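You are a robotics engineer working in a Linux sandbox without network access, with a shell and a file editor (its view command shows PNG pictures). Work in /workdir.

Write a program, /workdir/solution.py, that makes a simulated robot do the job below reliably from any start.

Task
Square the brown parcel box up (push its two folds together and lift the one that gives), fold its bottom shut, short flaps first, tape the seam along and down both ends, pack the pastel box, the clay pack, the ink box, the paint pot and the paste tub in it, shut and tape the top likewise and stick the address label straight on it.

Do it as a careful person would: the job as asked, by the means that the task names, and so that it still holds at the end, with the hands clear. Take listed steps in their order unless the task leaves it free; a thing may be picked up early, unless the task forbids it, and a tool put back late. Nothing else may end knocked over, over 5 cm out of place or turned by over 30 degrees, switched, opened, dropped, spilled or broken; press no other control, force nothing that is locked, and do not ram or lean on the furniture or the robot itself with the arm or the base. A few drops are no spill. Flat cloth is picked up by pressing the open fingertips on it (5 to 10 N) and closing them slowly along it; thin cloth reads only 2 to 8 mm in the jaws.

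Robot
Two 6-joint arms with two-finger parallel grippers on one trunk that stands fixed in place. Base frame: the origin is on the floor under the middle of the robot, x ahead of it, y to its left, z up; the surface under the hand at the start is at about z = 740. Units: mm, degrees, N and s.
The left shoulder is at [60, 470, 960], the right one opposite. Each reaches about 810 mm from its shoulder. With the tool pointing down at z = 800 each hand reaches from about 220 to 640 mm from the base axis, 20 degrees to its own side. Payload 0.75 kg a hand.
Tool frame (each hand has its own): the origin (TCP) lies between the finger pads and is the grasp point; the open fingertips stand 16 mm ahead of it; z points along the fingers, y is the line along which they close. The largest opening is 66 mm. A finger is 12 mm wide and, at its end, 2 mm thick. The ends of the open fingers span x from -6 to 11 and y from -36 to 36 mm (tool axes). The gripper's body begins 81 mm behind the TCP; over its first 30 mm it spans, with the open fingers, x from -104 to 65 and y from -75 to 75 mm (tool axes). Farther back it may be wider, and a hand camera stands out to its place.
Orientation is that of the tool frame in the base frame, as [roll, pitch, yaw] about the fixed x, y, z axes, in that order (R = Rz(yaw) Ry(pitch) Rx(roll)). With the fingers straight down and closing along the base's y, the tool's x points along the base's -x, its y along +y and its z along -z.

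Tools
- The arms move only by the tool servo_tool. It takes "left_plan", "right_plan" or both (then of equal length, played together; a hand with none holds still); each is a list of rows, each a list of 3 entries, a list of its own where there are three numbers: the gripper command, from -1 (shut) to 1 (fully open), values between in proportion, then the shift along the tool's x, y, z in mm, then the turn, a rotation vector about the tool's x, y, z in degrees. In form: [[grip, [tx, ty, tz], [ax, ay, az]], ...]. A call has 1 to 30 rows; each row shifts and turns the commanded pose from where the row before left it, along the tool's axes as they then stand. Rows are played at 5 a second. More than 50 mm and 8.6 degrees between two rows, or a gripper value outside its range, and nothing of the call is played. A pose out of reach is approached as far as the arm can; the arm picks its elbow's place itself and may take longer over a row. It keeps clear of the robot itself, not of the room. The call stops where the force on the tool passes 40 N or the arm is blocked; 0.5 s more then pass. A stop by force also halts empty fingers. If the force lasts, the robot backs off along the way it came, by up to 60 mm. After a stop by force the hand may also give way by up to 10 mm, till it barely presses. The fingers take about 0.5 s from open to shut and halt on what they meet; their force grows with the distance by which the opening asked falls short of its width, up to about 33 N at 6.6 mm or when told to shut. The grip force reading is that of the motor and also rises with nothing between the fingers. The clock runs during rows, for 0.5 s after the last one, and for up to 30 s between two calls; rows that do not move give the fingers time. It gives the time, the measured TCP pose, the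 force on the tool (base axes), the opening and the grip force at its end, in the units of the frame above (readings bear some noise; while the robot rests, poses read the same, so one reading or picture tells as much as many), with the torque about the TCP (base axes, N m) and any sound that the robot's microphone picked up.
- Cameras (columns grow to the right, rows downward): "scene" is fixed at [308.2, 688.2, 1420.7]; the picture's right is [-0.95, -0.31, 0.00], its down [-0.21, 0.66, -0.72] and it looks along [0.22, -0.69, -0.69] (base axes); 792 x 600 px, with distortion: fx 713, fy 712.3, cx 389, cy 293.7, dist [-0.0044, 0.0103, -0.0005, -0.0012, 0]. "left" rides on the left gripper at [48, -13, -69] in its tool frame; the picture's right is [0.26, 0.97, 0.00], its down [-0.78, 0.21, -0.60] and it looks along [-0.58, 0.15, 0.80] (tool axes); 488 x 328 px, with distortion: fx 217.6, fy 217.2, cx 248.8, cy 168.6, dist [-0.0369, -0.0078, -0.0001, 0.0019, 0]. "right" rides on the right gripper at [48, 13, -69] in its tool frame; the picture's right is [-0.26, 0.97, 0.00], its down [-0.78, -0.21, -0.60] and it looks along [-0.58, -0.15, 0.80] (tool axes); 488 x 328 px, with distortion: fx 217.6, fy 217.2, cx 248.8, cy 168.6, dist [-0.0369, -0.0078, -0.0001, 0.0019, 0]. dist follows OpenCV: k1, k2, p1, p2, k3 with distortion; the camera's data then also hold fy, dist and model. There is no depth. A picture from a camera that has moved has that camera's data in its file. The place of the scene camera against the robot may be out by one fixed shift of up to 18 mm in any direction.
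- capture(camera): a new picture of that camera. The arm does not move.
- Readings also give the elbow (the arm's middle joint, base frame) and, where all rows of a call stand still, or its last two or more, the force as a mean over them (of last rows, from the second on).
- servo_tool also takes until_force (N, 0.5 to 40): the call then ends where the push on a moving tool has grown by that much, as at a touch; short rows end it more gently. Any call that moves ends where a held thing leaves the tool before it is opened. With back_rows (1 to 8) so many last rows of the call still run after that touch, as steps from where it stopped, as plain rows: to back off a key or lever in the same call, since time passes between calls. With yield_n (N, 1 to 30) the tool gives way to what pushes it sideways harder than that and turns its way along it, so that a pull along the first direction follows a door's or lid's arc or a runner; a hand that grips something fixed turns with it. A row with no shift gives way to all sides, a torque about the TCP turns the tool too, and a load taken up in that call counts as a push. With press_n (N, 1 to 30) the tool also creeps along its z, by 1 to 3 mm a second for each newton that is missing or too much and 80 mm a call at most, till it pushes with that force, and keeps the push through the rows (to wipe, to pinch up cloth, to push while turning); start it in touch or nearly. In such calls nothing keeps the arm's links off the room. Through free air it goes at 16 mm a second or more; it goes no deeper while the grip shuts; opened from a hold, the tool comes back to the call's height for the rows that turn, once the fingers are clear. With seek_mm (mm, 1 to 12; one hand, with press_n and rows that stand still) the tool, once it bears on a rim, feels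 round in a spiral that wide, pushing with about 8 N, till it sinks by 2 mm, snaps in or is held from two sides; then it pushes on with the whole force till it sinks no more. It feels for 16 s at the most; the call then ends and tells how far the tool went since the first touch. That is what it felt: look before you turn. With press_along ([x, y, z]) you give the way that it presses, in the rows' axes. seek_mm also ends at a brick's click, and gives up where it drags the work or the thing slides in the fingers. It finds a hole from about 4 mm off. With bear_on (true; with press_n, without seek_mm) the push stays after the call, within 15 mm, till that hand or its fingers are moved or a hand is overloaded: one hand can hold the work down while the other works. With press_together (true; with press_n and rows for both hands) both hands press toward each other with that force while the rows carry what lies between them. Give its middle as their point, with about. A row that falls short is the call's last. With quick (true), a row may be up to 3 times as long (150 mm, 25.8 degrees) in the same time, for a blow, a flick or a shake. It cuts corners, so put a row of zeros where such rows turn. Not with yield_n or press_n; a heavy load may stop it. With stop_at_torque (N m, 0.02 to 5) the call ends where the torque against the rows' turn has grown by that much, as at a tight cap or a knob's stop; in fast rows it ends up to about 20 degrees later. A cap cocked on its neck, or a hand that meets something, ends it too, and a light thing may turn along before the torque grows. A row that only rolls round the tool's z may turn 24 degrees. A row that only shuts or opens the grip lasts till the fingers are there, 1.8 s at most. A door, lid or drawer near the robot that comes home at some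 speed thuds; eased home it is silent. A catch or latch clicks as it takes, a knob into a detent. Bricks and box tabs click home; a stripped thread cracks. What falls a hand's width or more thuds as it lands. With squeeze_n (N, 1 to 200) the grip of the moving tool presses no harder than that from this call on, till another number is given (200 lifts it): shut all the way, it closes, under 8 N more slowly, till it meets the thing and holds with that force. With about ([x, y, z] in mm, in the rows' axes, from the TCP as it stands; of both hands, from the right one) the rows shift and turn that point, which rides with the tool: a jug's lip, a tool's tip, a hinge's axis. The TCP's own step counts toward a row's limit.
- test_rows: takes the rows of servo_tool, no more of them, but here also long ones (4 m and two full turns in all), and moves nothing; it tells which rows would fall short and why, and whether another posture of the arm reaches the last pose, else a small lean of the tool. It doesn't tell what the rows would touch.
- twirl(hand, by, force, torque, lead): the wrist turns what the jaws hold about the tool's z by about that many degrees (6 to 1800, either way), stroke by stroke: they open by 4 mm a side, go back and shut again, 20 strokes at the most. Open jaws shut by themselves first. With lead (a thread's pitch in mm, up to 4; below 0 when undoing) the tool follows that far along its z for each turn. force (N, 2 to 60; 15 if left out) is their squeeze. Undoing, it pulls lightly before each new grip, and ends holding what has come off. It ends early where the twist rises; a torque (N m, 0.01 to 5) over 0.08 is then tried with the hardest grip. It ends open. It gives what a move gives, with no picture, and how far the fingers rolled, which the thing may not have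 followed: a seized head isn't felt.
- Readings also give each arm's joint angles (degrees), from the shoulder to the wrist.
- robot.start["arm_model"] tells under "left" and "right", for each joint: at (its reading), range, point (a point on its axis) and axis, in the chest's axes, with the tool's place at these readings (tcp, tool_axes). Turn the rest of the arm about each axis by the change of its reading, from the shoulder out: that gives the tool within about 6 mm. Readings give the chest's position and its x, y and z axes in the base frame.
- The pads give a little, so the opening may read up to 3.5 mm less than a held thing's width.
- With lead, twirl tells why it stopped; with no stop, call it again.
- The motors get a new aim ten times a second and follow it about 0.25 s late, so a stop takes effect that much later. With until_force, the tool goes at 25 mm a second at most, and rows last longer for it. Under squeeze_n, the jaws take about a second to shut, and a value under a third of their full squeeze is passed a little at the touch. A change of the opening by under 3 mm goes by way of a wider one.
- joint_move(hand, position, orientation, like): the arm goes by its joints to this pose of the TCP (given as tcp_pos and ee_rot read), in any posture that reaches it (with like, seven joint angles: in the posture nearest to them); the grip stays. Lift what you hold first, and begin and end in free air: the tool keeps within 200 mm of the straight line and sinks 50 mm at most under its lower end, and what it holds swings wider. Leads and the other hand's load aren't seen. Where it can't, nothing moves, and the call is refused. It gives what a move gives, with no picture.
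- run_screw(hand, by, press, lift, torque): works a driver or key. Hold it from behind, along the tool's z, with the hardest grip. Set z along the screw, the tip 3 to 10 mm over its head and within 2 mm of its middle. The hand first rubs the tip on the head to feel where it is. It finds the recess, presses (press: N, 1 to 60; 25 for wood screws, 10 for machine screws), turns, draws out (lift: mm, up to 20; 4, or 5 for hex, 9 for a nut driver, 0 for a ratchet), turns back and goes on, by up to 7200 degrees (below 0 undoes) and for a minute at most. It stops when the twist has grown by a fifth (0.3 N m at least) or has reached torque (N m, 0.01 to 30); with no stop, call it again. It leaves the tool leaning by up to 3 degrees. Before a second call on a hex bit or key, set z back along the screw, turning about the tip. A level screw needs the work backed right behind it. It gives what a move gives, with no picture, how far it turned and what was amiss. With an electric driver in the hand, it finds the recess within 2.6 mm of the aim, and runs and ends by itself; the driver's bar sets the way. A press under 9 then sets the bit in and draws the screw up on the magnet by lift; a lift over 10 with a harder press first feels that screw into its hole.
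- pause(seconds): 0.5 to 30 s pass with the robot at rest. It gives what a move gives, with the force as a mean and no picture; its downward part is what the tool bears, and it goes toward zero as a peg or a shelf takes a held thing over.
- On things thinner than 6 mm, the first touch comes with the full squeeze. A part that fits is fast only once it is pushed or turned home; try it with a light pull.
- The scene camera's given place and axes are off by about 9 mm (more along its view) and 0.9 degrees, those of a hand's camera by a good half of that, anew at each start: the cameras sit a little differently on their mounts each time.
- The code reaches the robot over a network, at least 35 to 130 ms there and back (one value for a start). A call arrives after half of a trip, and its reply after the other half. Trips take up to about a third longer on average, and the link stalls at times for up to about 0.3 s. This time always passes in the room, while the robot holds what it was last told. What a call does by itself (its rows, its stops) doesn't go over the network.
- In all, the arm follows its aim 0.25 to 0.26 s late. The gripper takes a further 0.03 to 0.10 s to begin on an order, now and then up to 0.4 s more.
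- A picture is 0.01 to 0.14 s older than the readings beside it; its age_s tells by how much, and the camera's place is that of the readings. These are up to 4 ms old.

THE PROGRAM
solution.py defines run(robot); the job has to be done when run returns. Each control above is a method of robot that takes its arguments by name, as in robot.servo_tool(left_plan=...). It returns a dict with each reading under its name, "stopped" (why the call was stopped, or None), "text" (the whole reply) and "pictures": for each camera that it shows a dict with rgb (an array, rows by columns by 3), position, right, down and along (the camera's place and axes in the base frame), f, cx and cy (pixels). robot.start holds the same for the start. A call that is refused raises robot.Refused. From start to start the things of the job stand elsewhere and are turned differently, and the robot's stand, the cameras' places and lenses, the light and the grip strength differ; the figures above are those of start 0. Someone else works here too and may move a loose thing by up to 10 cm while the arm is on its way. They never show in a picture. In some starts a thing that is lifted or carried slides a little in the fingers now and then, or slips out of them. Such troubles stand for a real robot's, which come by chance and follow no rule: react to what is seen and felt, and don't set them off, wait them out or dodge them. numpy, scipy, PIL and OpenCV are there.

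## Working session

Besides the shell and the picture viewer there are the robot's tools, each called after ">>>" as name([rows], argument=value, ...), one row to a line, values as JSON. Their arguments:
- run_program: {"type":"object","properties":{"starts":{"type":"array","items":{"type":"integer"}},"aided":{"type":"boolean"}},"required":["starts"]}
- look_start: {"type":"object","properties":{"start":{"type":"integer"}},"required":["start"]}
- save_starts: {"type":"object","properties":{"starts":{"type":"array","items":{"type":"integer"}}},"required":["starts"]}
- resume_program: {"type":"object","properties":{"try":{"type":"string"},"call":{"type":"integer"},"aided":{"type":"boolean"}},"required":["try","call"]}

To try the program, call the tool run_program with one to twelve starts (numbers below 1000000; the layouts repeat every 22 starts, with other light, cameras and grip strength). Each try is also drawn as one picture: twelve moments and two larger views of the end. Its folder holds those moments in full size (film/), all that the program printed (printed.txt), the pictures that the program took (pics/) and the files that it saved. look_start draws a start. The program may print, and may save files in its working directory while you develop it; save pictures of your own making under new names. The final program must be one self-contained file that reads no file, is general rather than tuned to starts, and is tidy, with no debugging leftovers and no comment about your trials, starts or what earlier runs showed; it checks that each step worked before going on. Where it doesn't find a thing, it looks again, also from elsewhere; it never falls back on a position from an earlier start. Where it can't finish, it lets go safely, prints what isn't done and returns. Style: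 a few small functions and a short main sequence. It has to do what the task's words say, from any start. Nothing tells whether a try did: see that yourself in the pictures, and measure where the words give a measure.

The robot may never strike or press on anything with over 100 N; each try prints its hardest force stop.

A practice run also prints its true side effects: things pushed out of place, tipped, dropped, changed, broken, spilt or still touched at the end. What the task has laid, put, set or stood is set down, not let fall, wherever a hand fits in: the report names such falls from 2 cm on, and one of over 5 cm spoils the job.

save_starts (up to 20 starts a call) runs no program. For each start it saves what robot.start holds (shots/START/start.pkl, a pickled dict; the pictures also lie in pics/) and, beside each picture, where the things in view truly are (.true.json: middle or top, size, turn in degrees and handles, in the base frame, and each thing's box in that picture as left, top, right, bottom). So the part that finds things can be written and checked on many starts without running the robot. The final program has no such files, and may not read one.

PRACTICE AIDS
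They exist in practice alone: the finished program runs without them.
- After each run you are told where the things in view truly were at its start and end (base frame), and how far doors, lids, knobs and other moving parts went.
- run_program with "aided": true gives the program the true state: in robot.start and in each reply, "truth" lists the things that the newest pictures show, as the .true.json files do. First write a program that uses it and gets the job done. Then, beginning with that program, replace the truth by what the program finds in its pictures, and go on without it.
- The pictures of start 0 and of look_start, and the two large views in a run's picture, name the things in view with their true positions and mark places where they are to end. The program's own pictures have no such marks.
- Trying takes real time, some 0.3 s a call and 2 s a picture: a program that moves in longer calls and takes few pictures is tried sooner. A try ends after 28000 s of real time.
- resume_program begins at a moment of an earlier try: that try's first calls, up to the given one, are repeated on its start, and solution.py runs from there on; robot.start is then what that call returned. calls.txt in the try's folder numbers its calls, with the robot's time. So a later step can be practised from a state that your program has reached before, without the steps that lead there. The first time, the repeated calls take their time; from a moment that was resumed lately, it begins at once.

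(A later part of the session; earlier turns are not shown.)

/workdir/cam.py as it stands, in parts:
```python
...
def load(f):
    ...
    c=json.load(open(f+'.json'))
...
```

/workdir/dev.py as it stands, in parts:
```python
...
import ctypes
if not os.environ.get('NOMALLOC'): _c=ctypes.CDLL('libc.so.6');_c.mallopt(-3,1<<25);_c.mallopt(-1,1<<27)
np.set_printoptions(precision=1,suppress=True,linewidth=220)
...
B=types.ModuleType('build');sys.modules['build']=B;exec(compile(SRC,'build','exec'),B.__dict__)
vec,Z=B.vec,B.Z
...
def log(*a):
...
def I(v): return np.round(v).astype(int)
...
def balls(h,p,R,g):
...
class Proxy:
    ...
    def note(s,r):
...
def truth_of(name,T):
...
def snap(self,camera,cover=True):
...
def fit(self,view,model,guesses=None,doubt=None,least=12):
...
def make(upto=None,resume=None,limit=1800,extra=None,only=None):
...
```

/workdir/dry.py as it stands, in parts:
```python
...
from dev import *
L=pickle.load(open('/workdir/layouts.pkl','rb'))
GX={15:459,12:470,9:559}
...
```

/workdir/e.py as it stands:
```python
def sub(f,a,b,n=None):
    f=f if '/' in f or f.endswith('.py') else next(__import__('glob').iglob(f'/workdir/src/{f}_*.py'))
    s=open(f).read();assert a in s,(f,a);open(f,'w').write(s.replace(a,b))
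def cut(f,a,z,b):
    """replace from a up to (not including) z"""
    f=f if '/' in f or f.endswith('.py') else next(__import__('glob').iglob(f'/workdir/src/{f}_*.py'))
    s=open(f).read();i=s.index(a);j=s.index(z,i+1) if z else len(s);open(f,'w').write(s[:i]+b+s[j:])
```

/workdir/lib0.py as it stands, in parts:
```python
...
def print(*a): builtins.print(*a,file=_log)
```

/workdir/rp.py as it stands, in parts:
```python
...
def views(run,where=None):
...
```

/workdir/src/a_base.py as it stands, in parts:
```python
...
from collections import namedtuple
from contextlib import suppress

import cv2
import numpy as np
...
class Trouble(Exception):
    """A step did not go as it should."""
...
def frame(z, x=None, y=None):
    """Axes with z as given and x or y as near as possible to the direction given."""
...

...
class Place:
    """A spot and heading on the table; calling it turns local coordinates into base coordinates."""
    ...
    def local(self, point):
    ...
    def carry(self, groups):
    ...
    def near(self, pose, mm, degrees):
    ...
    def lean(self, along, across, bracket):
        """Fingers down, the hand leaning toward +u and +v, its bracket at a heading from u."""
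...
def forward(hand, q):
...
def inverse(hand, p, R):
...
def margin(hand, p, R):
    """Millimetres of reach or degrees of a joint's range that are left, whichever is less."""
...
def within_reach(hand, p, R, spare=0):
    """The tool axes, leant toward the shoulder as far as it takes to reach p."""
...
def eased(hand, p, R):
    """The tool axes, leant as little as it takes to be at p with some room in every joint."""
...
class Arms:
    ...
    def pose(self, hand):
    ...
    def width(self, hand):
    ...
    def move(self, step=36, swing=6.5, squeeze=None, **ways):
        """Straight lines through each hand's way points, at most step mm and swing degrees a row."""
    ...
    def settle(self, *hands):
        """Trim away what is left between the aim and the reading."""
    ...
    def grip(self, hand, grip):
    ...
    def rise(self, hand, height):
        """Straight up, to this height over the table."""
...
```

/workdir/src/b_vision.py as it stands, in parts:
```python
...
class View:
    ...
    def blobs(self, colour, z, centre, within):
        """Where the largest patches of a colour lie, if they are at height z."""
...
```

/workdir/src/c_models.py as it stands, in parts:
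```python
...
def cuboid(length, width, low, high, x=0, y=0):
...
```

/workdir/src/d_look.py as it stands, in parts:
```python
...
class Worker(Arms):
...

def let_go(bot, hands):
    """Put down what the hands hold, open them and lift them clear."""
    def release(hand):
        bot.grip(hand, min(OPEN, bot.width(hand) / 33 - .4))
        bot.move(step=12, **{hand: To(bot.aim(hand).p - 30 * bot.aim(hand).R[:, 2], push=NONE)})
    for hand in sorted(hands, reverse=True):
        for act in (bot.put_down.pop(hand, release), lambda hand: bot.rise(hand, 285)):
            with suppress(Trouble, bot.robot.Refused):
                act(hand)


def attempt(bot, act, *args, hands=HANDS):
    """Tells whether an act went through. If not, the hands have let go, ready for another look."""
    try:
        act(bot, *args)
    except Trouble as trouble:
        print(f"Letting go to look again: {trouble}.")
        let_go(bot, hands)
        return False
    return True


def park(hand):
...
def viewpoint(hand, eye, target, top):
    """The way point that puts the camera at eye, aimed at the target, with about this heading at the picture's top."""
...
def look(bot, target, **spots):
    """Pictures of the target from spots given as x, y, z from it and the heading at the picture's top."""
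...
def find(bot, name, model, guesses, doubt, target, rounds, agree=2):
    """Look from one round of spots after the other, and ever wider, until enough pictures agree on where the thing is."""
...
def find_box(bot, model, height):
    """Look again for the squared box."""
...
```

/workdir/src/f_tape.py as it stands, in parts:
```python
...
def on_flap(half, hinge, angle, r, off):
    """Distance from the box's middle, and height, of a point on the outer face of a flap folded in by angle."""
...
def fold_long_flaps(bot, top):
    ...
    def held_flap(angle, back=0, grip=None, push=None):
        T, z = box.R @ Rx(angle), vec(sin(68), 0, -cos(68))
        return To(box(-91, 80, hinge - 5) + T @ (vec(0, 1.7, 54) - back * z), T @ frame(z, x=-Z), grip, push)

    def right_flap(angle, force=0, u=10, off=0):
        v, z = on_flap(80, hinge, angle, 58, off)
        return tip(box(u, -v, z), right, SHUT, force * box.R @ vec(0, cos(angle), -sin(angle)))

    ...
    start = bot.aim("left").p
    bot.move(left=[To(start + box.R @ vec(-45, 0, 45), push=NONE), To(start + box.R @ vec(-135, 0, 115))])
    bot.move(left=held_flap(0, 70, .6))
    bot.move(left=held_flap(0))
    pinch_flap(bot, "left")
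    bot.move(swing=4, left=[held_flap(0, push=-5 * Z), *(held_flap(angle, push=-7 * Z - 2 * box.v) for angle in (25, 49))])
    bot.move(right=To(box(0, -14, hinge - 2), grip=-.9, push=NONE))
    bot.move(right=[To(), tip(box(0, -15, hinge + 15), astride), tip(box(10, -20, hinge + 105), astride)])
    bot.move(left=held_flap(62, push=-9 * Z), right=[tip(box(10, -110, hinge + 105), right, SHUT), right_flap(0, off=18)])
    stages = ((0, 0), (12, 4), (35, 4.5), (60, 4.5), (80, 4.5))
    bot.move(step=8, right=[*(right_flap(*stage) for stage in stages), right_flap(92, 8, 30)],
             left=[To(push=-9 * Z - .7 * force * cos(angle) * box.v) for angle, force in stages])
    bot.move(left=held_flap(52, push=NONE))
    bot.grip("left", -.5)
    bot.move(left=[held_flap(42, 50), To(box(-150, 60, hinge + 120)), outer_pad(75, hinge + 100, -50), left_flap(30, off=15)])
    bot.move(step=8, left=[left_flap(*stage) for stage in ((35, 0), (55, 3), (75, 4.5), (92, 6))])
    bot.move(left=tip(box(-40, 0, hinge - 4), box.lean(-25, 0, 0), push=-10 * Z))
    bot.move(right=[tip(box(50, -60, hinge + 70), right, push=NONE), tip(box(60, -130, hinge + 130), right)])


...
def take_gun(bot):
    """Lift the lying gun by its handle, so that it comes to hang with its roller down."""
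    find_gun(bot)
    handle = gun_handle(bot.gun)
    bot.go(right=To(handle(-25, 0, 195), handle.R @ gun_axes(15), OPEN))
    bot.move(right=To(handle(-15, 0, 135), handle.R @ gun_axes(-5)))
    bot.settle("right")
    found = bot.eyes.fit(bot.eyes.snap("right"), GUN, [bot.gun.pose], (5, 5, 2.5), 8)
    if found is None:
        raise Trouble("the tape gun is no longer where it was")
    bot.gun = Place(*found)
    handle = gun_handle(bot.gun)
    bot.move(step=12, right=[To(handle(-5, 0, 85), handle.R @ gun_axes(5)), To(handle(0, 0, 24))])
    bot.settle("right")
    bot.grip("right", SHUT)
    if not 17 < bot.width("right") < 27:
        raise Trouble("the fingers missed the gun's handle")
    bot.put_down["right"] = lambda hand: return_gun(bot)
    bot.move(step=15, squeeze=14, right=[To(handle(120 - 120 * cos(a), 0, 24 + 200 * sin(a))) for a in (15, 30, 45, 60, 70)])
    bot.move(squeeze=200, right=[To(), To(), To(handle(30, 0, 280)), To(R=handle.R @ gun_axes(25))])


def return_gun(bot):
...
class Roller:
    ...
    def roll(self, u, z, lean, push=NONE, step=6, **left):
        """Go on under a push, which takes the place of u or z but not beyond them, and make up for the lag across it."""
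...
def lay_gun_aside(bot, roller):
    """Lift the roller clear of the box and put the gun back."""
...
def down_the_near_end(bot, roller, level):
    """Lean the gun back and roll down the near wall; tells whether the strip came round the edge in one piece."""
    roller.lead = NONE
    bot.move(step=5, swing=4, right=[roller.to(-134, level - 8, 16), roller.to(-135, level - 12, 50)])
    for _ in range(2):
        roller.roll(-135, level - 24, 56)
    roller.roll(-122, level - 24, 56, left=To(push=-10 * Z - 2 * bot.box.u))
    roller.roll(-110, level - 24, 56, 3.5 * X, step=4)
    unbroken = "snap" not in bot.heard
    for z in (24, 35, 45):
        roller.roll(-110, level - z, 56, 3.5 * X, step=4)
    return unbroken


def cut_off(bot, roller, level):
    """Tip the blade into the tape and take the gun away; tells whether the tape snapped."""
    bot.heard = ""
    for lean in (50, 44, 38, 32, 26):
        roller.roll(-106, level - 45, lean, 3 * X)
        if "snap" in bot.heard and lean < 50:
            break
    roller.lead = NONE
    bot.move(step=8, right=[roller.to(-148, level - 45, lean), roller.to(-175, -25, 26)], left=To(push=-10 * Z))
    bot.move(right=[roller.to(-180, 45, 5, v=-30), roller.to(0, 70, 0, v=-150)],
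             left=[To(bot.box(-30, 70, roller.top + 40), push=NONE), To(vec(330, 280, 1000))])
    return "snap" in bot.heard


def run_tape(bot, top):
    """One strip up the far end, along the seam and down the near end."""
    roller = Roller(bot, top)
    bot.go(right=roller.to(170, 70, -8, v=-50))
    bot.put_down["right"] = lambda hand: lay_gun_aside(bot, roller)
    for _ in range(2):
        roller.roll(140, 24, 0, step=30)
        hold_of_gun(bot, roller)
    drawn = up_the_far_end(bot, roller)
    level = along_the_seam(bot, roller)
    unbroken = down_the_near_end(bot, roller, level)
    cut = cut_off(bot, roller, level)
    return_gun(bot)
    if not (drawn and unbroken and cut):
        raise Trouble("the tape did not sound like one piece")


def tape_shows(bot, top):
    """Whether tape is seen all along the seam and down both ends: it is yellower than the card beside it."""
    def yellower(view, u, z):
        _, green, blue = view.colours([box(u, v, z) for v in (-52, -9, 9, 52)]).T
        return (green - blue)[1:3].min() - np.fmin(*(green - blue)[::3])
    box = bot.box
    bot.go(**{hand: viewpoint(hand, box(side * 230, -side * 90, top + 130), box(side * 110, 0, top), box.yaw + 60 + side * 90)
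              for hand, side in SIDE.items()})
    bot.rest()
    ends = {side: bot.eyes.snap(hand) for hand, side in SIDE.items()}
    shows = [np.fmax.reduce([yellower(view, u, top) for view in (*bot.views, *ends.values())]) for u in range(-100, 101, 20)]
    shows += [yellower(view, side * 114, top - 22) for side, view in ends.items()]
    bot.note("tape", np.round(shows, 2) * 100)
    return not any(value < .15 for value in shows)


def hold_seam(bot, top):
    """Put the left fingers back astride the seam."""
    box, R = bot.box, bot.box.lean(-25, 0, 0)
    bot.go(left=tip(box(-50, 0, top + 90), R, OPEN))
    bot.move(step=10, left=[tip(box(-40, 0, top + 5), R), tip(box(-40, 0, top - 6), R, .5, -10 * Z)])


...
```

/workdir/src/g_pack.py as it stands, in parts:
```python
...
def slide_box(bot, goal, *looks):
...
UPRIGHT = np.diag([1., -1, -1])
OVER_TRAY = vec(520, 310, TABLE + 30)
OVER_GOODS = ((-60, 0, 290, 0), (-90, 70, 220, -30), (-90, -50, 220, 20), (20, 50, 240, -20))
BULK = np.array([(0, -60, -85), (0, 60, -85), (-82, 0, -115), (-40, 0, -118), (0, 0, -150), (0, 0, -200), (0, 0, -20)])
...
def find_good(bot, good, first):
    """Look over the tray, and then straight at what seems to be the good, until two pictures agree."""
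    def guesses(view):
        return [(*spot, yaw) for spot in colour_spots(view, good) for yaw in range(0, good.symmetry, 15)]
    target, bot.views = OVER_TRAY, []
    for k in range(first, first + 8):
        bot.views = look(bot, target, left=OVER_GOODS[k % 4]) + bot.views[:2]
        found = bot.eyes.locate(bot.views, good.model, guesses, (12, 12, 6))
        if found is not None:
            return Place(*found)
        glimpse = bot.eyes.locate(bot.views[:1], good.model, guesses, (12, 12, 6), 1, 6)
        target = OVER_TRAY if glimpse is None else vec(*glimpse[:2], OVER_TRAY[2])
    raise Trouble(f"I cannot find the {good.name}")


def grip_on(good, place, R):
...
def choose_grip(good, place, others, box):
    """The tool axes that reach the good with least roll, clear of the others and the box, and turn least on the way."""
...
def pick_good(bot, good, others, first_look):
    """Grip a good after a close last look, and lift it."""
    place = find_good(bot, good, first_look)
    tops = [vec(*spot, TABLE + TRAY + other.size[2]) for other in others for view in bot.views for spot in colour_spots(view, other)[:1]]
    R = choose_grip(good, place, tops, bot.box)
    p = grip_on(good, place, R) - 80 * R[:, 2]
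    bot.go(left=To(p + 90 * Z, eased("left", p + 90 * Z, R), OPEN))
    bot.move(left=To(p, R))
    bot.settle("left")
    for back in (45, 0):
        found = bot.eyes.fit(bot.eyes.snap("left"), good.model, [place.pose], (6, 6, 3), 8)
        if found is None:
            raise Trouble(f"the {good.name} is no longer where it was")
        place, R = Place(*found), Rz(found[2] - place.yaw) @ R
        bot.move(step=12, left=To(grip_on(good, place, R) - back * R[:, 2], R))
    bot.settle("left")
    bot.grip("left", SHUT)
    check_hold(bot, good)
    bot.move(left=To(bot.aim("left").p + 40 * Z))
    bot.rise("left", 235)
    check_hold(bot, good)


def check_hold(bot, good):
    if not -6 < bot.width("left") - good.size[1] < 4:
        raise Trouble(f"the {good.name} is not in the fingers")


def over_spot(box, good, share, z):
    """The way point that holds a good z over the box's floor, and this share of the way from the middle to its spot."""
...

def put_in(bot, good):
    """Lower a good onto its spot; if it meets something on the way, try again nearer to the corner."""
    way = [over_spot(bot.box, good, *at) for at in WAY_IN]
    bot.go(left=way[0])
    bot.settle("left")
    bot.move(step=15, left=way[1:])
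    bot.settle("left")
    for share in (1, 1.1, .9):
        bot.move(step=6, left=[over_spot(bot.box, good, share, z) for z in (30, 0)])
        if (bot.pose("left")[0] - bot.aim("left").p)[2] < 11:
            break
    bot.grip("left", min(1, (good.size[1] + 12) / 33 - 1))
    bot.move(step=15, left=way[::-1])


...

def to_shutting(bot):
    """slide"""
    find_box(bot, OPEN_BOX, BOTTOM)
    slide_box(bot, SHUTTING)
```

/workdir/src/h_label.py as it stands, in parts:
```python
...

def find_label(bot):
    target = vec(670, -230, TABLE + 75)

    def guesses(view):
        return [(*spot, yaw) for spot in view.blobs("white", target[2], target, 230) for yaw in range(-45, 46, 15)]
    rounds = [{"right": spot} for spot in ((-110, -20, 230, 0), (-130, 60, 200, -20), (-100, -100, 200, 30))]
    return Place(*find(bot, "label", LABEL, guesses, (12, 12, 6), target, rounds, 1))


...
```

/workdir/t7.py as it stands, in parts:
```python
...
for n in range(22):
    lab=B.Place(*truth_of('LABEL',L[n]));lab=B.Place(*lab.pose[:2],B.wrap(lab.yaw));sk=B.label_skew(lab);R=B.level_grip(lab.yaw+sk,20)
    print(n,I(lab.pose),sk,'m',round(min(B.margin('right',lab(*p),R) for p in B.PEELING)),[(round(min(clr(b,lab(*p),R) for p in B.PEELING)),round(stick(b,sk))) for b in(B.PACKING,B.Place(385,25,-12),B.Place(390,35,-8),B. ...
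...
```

View /workdir/v/a.png

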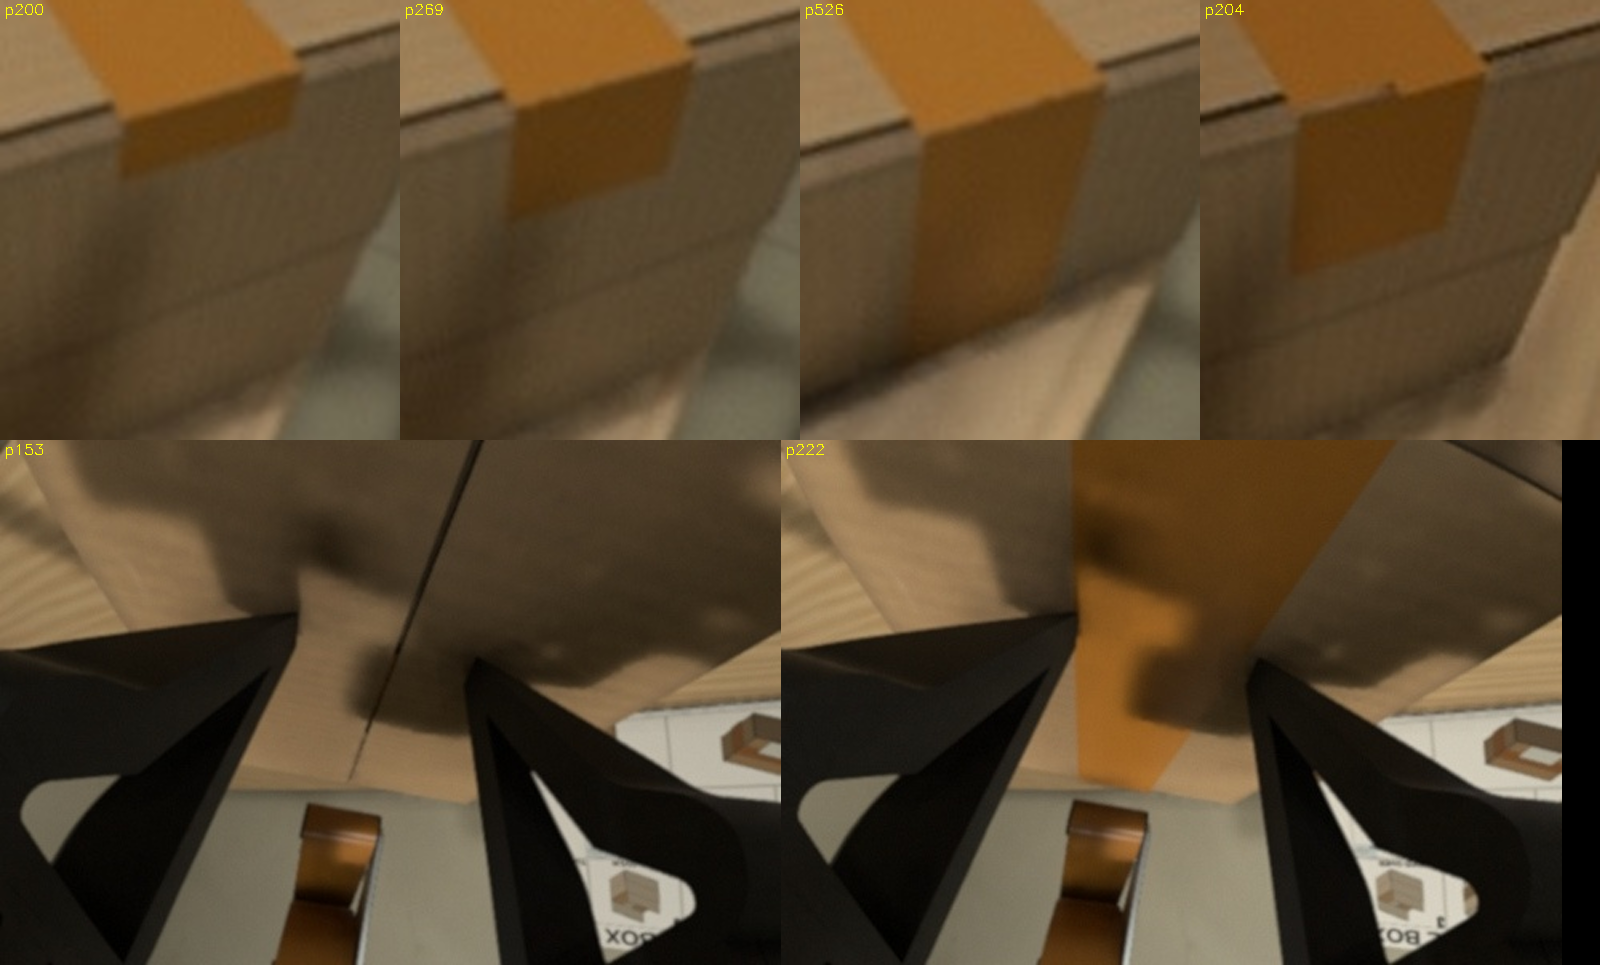

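```bash
cd /workdir; cp -r src /tmp/src_089; cat > /tmp/ed1.py <<'E'
import sys;sys.path.insert(0,'/workdir')
from e import *
# folding
sub('f','''        v, z = on_flap(80, hinge, angle, 58, off)
        return tip(box(u, -v, z), right,''','''        v, z = on_flap(80, hinge, angle, 59 - 6 * sin(angle), off)
        return tip(box(u, -v, z), right,''')
sub('f','vec(0, 1.7, 54)','vec(0, 1.7, 52)')
sub('f','held_flap(62, push=-9 * Z)','held_flap(54, push=-9 * Z)')
sub('f','right_flap(92, 8, 30)]','right_flap(90, 6, 26, 2)]')
sub('f','held_flap(52, push=NONE)','held_flap(48, push=NONE)')
# near end
sub('f','''roller.roll(-110, level - 24, 56, 3.5 * X, step=4)''','''roller.roll(-110, level - 24, 56, 4 * X, step=4)''')
sub('f','''    for z in (24, 35, 45):
        roller.roll(-110, level - z, 56, 3.5 * X, step=4)''','''    for z in (24, 37, 50):
        roller.roll(-102, level - z, 57, 4 * X, step=4)''')
sub('f','roller.roll(-106, level - 45, lean, 3 * X)','roller.roll(-100, level - 50, lean, 3 * X)')
sub('f','roller.to(-148, level - 45, lean)','roller.to(-148, level - 48, lean)')
cut('f','    shows = [np.fmax','def hold_seam','''    seam = [np.fmax.reduce([yellower(view, u, top) for view in (*bot.views, *ends.values())]) for u in range(-100, 101, 20)]
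    walls = [yellower(view, side * 114, top - 28) for side, view in ends.items()]
    bot.note("tape", np.round(seam + walls, 2) * 100, [[z for z in range(8, 90, 4) if yellower(view, side * 114, top - z) > .08][-1:] for side, view in ends.items()])
    return not any(value < .15 for value in seam) and not any(value < .08 for value in walls)


''')
# packing
sub('g','OVER_GOODS = ((-60, 0, 290, 0), (-90, 70, 220, -30), (-90, -50, 220, 20), (20, 50, 240, -20))','OVER_GOODS = ((-50, 0, 290, 10), (0, 80, 240, 25), (-100, -20, 245, 25), (30, -20, 280, 15))')
sub('g','OVER_TRAY = vec(520, 310, TABLE + 30)','OVER_TRAY = vec(510, 305, TABLE + 30)')
sub('g','+ bot.views[:2]','+ bot.views[:3]')
sub('g','''        target = OVER_TRAY if glimpse is None else vec(*glimpse[:2], OVER_TRAY[2])
''','''        if glimpse is not None:
            target = vec(glimpse[0], max(glimpse[1], 250), OVER_TRAY[2])
        elif k % 4 == 3:
            target = OVER_TRAY + vec(90, 0, 0) * (-1) ** (first + k // 4)
''')
sub('g','''    bot.rise("left", 235)''','''    bot.rise("left", 260)''')
sub('g','''    bot.go(left=way[0])
    bot.settle("left")''','''    high = way[0].p + vec(-10, 30, 45)
    bot.go(left=To(high, within_reach("left", high, way[0].R, 9)))
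    bot.move(left=way[0])
    bot.settle("left")''')
sub('g','"""slide"""','"""slide the packed box to where both hands can shut it"""')
E
python3 /tmp/ed1.py; cat dry.py; cat > t8.py <<'E'
import os;os.environ['NOMALLOC']='1'
from dev import *
L=pickle.load(open('layouts.pkl','rb'));box=B.PACKING
def dist(P): return np.linalg.norm(np.maximum(np.abs(box.local(P))-(114,84,174),0),axis=1)
def path(a,b,G=None):
    qa,qb=B.inverse('left',*a[:2]),B.inverse('left',*b[:2]);c=1e3;tilt=0;low=1e3
    for q in np.linspace(qa,qb,25):
        p,R=B.forward('left',q);A=balls('left',p,R,1)[0];c=min(c,(dist(A[:,:3])-A[:,3]).min());low=min(low,(A[:,2]-A[:,3]).min()-740)
        if G is not None: c=min(c,dist(p+G@R.T).min());tilt=max(tilt,np.degrees(np.arccos(min(1,(R@a[1].T)[2,2]))))
    return round(c),round(low),round(tilt)
V=[B.viewpoint('left',B.OVER_TRAY+s[:3],B.OVER_TRAY,s[3]) for s in B.OVER_GOODS]
for g in B.GOODS:
    w=B.over_spot(box,g,*B.WAY_IN[0]);hp=w.p+vec(-10,30,45);h=(hp,B.within_reach('left',hp,w.R,9));print(g.name,I(B.inverse('left',*h)),'back',path(w,V[0]),path(h,V[0]));o=[]
    for n in range(22):
        T=L[n];pl={k.name:B.Place(*truth_of(k.name.replace(' ','_'),T)) for k in B.GOODS[B.GOODS.index(g):]};P=pl[g.name]
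        R=B.choose_grip(g,P,[pl[k.name](0,0,6+k.size[2]) for k in B.GOODS if k.name in pl and k is not g],box);p=B.grip_on(g,P,R)
        G=(P.carry([B.cuboid(*g.size[:2],6,6+g.size[2])])[0]-p)@R;up=vec(*p[:2],1000);ap=p-80*R[:,2]+90*Z;tg=vec(P.pose[0],max(250,P.pose[1]),770)
        o.append((*path((up,B.eased('left',up,R)),h,G),*np.min([path(B.viewpoint('left',tg+s[:3],tg,s[3]),(ap,B.eased('left',ap,R)))[:2] for s in B.OVER_GOODS],0)))
    for k,nm in((0,'carry clr'),(2,'tilt'),(3,'approach clr'),(4,'low')): print('  ',nm,np.array(o)[:,k])
E
python3 t8.py
```

```text
import sys;sys.path.insert(0,'/workdir')
from dev import *
L=pickle.load(open('/workdir/layouts.pkl','rb'))
GX={15:459,12:470,9:559}
for n in map(int,sys.argv[1:] or [11]):
    T={k.replace('brown parcel ',''):t for k,t in L[n%22].items()};t=T['box inside'];flat=vec(*(vec(*t['top'])+B.Rz(t['yaw']+90)@vec(40,0,0))[:2],t['yaw']+90);seen=[0]
    def locate(self,views,model,guesses,doubt,agree=2,least=0):
        name=name_of(model);bot=self.arms
        if name=='FLAT_BOX': x=flat if bot.box is None else sys._getframe(3).f_locals['goal']
        elif name=='GUN': x=vec(GX.get(n,496),flat[1]-365,0) if bot.gun is None else bot.gun.pose
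        elif name=='LABEL' or any(g.model is model for g in B.GOODS): x=truth_of(name,T)
        else: G=guesses(views[0]) if callable(guesses) else guesses;x=vec(*G[len(G)//2+(len(G)==5 or G[0][-1]==65)])
        self.state=np.append(self.state[:36],x);return x
    B.Eyes.locate=locate;B.Eyes.fit=lambda s,v,m,g=None,*a,**k:s.state[36:] if g is None else g[0];B.Eyes.learn_mount=lambda s,h:True
    B.colour_spots=lambda *a:[];B.check_hold=lambda b,g:True;w0=B.Arms.width;B.Arms.width=lambda s,h:22 if sys._getframe(1).f_code.co_name=='take_gun' else s.reply[h+'_width']
    if hasattr(B,'hold_of_gun'): B.hold_of_gun=lambda *a:None
    B.View.colours=lambda s,p:np.full((4,3),np.nan)
    for k in('up_the_far_end','cut_off'): setattr(B,k,lambda *a,f=getattr(B,k):f(*a) or True)
    r=Dry(n);print('--',n);make(limit=200)(r);print('sim s',r.rows/5)
pastel box [ 51  18  79   8  64 -23] back (20, 193, 0) (50, 214, 0)
   carry clr [62 63 64 65 56 64 57 57 51 61 60 62 63 65 63 65 43 61 61 65 65 52]
   tilt [ 1  2  0  3  6  0  6 26  9 12  3  2  2  0  1  1 12  2 18  0  3  7]
   approach clr [120  93 135  94 136 160 129  50 146  61  26 145 122  38  37  29  27  66  41  56 113 127]
   low [145 145 145 140 163 145 146 156 154 163 148 157 154 140 142 144 152 144 161 141 153 152]
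clay pack [ 61  31  59 -28  84  80] back (32, 206, 0) (61, 217, 0)
   carry clr [61 62 60 32 63 61 65 64 65 63 63 65 65 41 39 47 63 62 63 43 65 64]
   tilt [ 3  2  5 24  0  6  1  4  0  0  1  1  1 15 17 17  6  3  0 16  0  0]
   approach clr [ 74  30  64  29  66  90  40  82  54 101  41  55  44  28  58  64  49  47  78  54  65  30]
   low [165 163 166 132 157 166 160 158 157 159 159 154 151 132 133 127 150 163 157 132 153 157]
ink box [ 49  16  82  16  49 -27] back (30, 201, 0) (59, 216, 0)
   carry clr [56 46 30 38 56 31 35 57 54 39 40 47 43 53 58 40 42 54 38 53 48 25]
   tilt [ 3  5 13  6  0 14  9  0  0 12 10  2  3  1  8 11  9  5 12  2  1 17]
   approach clr [ 91  75  57  32  65  92  30 115  39 146 103  24  37  87 113 137 124 103 130 113  29  18]
   low [133 136 141 134 139 146 136 137 132 147 138 131 133 133 135 146 140 130 146 134 132 161]
paint pot [ 58  37  44 -12 110 161] back (41, 215, 0) (77, 217, 0)
   carry clr [50 53 50 54 46 51 53 45 52 49 36 51 51 53 52 54 53 40 47 53 51 53]
   tilt [23 12 20 18 28 23 16 26 15 25 40 19 23 23 23 23 23 38 25 23 19 19]
   approach clr [ 15 125  29  60 165  38 101  21  96  18  36 122  76  60 103  59  41  37  14  89  51 126]
   low [157 169 163 168 155 158 169 155 170 156 126 164 157 157 158 165 168 127 155 158 166 167]
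paste tub [  45   40   45   31  108 -110] back (25, 197, 0) (51, 214, 0)
   carry clr [65 61 59 63 45 65 62 62 61 64 65 57 57 61 58 65 65 65 64 61 60 60]
   tilt [ 1  1  1  1 12  1  1  1  1  1  1  4  7  1  8  1  1  1  1  1  1  8]
   approach clr [ 34 161  30  85 144  40 101  49  72  69  41  74  38 141 174 156 146  42  58 171  28 110]
   low [129 141 132 134 137 129 136 132 135 130 127 132 136 139 135 131 131 128 130 142 133 137]
```

```bash
cd /workdir; cat > /tmp/ed2.py <<'E'
import sys;sys.path.insert(0,'/workdir')
from e import *
cut('g','def put_in','def to_shutting','''def watch_box(bot):
    """The right camera checks that the box still stands where it is thought to."""
    found = bot.eyes.fit(bot.eyes.snap("right"), OPEN_BOX, [bot.box.pose], (12, 12, 4))
    if found is None or not bot.box.near(found, 14, 5):
        raise Trouble("the box is no longer where it was")


def put_in(bot, good):
    """Lower a good onto its spot; if it meets something on the way, try again a little to either side."""
    way = [over_spot(bot.box, good, *at) for at in WAY_IN]
    high = way[0].p + vec(-10, 30, 45)
    high = To(high, within_reach("left", high, way[0].R, 9))
    bot.go(left=high)
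    bot.move(left=way[0])
    bot.settle("left")
    bot.move(step=15, left=way[1:])
    bot.settle("left")
    for share in (1, 1.1, .9):
        bot.move(step=6, left=[over_spot(bot.box, good, share, z) for z in (30, 0)])
        if (bot.pose("left")[0] - bot.aim("left").p)[2] < 11:
            break
    else:
        raise Trouble(f"the {good.name} does not reach the floor of the box")
    check_hold(bot, good)
    del bot.put_down["left"]
    bot.grip("left", min(1, (good.size[1] + 12) / 33 - 1))
    bot.move(step=15, left=[*way[::-1], high])


def pack_good(bot, good, others, first_look):
    pick_good(bot, good, others, first_look)
    watch_box(bot)
    put_in(bot, good)


def stand_by(bot):
    bot.go(right=viewpoint("right", bot.box(0, 0, 370) + vec(-40, -310, 0), bot.box(0, 0, 120), 80))


def look_inside(bot):
    return look(bot, bot.box(0, 0, 30), left=(-25, 25, 320, -65))[0]


def pack(bot):
    """pack the goods"""
    stand_by(bot)
    for k, good in enumerate(GOODS):
        for tries in range(5):
            if attempt(bot, pack_good, good, GOODS[k + 1:], tries, hands=["left"]):
                break
            find_box(bot, OPEN_BOX, BOTTOM)
            stand_by(bot)
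        else:
            raise Trouble(f"I cannot get the {good.name} into the box")
    look_inside(bot)


''')
sub('g','''    check_hold(bot, good)
    bot.move(left=To(bot.aim("left").p + 40 * Z))''','''    check_hold(bot, good)
    bot.put_down["left"] = partial(put_back, bot, bot.aim("left"))
    bot.move(left=To(bot.aim("left").p + 40 * Z))''')
sub('g','def check_hold','''def put_back(bot, grip):
    """Set what the left hand still holds down where it was gripped."""
    if bot.width("left") > 10:
        above = vec(*grip.p[:2], TABLE + 260)
        bot.rise("left", 260)
        bot.go(left=To(above, eased("left", above, grip.R)))
        bot.move(step=15, left=[To(grip.p + 40 * Z, grip.R), grip])
    release(bot, "left")


def check_hold''')
sub('a','from contextlib import suppress\n','from contextlib import suppress\nfrom functools import partial\n')
cut('d','def let_go','def attempt','''def release(bot, hand):
    bot.grip(hand, min(OPEN, bot.width(hand) / 33 - .4))
    bot.move(step=12, **{hand: To(bot.aim(hand).p - 30 * bot.aim(hand).R[:, 2], push=NONE)})


def let_go(bot, hands):
    """Put down what the hands hold, open them and lift them clear."""
    for hand in sorted(hands, reverse=True):
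        for act in (bot.put_down.pop(hand, partial(release, bot, hand)), partial(bot.rise, hand, 285)):
            with suppress(Trouble, bot.robot.Refused):
                act()


''')
sub('f','lambda hand: return_gun(bot)','partial(return_gun, bot)')
sub('f','lambda hand: lay_gun_aside(bot, roller)','partial(lay_gun_aside, bot, roller)')
cut('h','def find_label',None,'''LABELLING = Place(390, 42, -7)      # where the parcel is out of the way of the peeling hand
PEELING = ((-117, 0, 125), (-102, 0, 90), (-58, 0, 85), (-72, 0, 90), (-107, 0, 106), (-160, 0, 150), (-175, 0, 215))


def find_label(bot):
    target = vec(670, -230, TABLE + 75)

    def guesses(view):
        return [(*spot, yaw) for spot in view.blobs("white", target[2], target, 230) for yaw in range(-45, 46, 15)]
    rounds = [{"right": spot} for spot in ((-110, 10, 230, -15), (-130, 70, 200, -30), (-60, -70, 220, -15), (-140, 0, 190, -25))]
    return Place(*find(bot, "label", LABEL, guesses, (12, 12, 6), target, rounds))


def level_grip(yaw, pitch=25):
    return Rz(yaw) @ frame(vec(cos(pitch), 0, -sin(pitch)), y=-Z)


def label_skew(label):
    """The angle between hand and label at which the wrist can follow the peeling."""
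    return max(range(-32, 1, 4), key=lambda skew: skew / 20 + min(12, *(
        margin("right", label(*point), level_grip(label.yaw + skew)) for point in PEELING)))


def take_label(bot, label, skew):
    """Pinch the label's free end and peel it off the feeder."""
    path = [To(label(*point)) for point in PEELING]
    bot.go(right=To(label(-150, 0, 220), level_grip(label.yaw + skew), .1))
    bot.move(right=path[0])
    bot.eyes.fit(bot.eyes.snap("right"), LABEL)
    bot.move(right=path[1])
    bot.settle("right")
    bot.eyes.snap("right")
    bot.move(step=8, right=path[2])
    bot.settle("right")
    bot.eyes.snap("right")
    bot.grip("right", SHUT)
    bot.move(step=6, right=path[3:5])
    bot.move(step=15, right=path[5:])
    bot.eyes.snap("right")


def stick_label(bot, skew):
    """Let the far end of the label down on the lid, and dab it on with the left hand from there to the near end."""
    box, v = bot.box, -39
    finger = box.lean(-20, 38, 60)

    def hand(u, z):
        return To(box(u, v, TOP + z), level_grip(box.yaw + skew))

    def dab(u, aside=0):
        return [tip(box(u, v + aside, TOP + z), finger, SHUT, -4 * Z * (z < 0)) for z in (18, -2, -2, 18)]
    bot.go(right=hand(-45, 110))
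    bot.move(step=10, right=hand(-33, 80))
    bot.settle("right")
    bot.go(left=tip(box(20, 50, TOP + 90), finger, SHUT))
    bot.eyes.snap("right")
    bot.eyes.snap("left")
    bot.move(step=5, right=[hand(-35, 60), hand(-46, 40)])
    bot.move(left=dab(42)[0])
    bot.move(step=6, left=dab(42)[:2])
    bot.move(step=5, right=hand(-54, 16))
    bot.move(step=8, left=dab(42)[3:] + dab(5)[:2])
    bot.grip("right", -.6)
    bot.move(step=5, right=[hand(-70, 14), hand(-100, 22)])
    bot.move(right=To(box(-105, v - 45, TOP + 110), level_grip(box.yaw + skew, 50)))
    spots = ((-18, 0), (-42, 0), (-42, 24), (0, 24), (42, 24), (42, -24), (0, -24), (-42, -24))
    bot.move(step=8, left=dab(5)[3:] + [point for spot in spots for point in dab(*spot)])
    bot.move(left=To(box(-20, 110, TOP + 130)))


def label(bot):
    """stick the label on"""
    slide_box(bot, LABELLING, PARCEL, TOP)
    bot.go(left=park("left"))
    label = find_label(bot)
    skew = label_skew(label)
    take_label(bot, label, skew)
    stick_label(bot, skew)
    find_box(bot, PARCEL, TOP)
    bot.go(left=park("left"), right=park("right"))
''')
E
python3 /tmp/ed2.py; sed -i 's/B.level_grip(lab.yaw+sk,20)/B.level_grip(lab.yaw+sk,25)/; s/for b in(B.PACKING.*))\])/for b in(B.LABELLING,)])/' t7.py; python3 t7.py | head -22 | tr '\n' ';'; echo; NOMALLOC=1 python3 dry.py 1 20 17 | cut -c1-150; python3 - <<'E'
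from dev import *
tg=vec(670,-230,815)
for s in ((-110, 10, 230, -15), (-130, 70, 200, -30), (-60, -70, 220, -15), (-140, 0, 190, -25)): print(I(B.inverse('right',*B.viewpoint('right',tg+s[:3],tg,s[3])[:2])))
print(I(B.inverse('right',vec(530,-200,960),B.level_grip(0))))
tg=B.LABELLING(0,0,65);s=B.FROM_BESIDE[0]['right'];print(I(B.inverse('right',*B.viewpoint('right',tg+s[:3],tg,s[3])[:2])))
E
```

```text
0 [ 677 -245  -17] 0 m 21 [(38, 21)];1 [ 705 -191   12] 0 m 16 [(74, 21)];2 [ 679 -230    0] 0 m 26 [(74, 21)];3 [ 617 -337  -10] 0 m 35 [(148, 21)];4 [ 715 -209   -4] 0 m 19 [(46, 21)];5 [ 682 -229    6] 0 m 23 [(88, 21)];6 [ 679 -230    0] 0 m 26 [(74, 21)];7 [ 721 -197    4] 0 m 20 [(58, 21)];8 [ 692 -167   22] -4 m 12 [(69, 18)];9 [ 691 -213  -11] 0 m 19 [(29, 21)];10 [ 679 -230    0] 0 m 26 [(74, 21)];11 [ 679 -180    0] 0 m 22 [(32, 21)];12 [ 682 -255    7] 0 m 20 [(115, 21)];13 [ 679 -180    0] 0 m 22 [(32, 21)];14 [ 679 -130    0] 0 m 17 [(14, 21)];15 [ 684 -272  -18] 0 m 22 [(60, 21)];16 [ 679 -180    0] 0 m 22 [(32, 21)];17 [ 623 -315  -30] 0 m 26 [(67, 21)];18 [ 694 -255  -12] 0 m 22 [(60, 21)];19 [ 679 -230    0] 0 m 26 [(74, 21)];20 [ 687 -177   28] -12 m 12 [(79, 14)];21 [ 688 -206    2] 0 m 24 [(59, 21)];
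-- 1
 WARN stick_label:22 {'right stand': (-25 8)}
 WARN stick_label:25 {'arms': (-1 0)}
DONE 5s
sim s 780.4
-- 20
 WARN stick_label:22 {'right stand': (-24 9)}
DONE 5s
sim s 807.5
-- 17
 WARN stick_label:22 {'right stand': (-25 8)}
 WARN stick_label:25 {'arms': (-1 0)}
DONE 6s
sim s 833.0
[  37   27   86  -58   44 -105]
[ 47  42  70 -69  68 -89]
[  22   25   85  -15   30 -141]
[ 40  29  94 -80  47 -65]
[ 43  19 107 -95  38  28]
[ 37   0 137 123  39  25]
```

```bash
cd /workdir; python3 - <<'E'
from e import *
sub('h','''right=[hand(-70, 14), hand(-100, 22)])
    bot.move(right=To(box(-105, v - 45, TOP + 110), level_grip(box.yaw + skew, 50)))''','''right=[hand(-70, 20), hand(-86, 32)])
    bot.move(right=[hand(-86, 70), To(box(-70, v - 140, TOP + 140), level_grip(box.yaw + skew, 50))])''')
E
NOMALLOC=1 python3 dry.py 1 | cut -c1-150
cat > solution.py <<'E'
import sys;sys.path.insert(0,'/workdir')
import dev
from dev import B,vec,Z,np,log
def lab(bot):
    bot.go(left=B.park("left"))
    label=B.find_label(bot);skew=B.label_skew(label);B.take_label(bot,label,skew);box=B.LABELLING
    log('NOTE',label.pose,skew,bot.robot.T.get('address label'))
    bot.go(right=B.To(box(-33,-39,175),B.level_grip(box.yaw+skew)),left=B.tip(box(20,50,185),box.lean(-20,38,60),B.SHUT))
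    bot.eyes.snap('right');bot.eyes.snap('left');log('NOTE',bot.robot.T.get('address label'))
    tg=box(20,-39,150)
    bot.go(left=B.viewpoint('left',tg+vec(0,90,200),tg,-70));bot.eyes.snap('left')
    bot.go(left=B.park('left'))
def drops(bot):
    bot.box=B.PACKING
    for k,g in enumerate(B.GOODS[1:]):
        try: B.pick_good(bot,g,[],0)
        except B.Trouble as t: log('NOTE',t);B.let_go(bot,['left']);continue
        bot.put_down.clear()
        p=bot.aim('left').p;bot.move(left=B.To(p-130*Z));bot.move(left=[B.To(grip=(g.size[1]+5)/33-1),B.To(p-100*Z),B.To(p)])
    for s in B.OVER_GOODS: B.look(bot,B.OVER_TRAY,left=s)
    for g in B.GOODS: log('NOTE',bot.robot.T[g.name])
run=dev.make(only=[B.survey,lab,drops],limit=900)
E
(for i in 1 2 3 4 5 6; do sleep 40; top -bn1 | head -14 | cut -c1-100; done > /tmp/top.txt 2>&1 &)
```

```text
-- 1
DONE 6s
sim s 780.4
```

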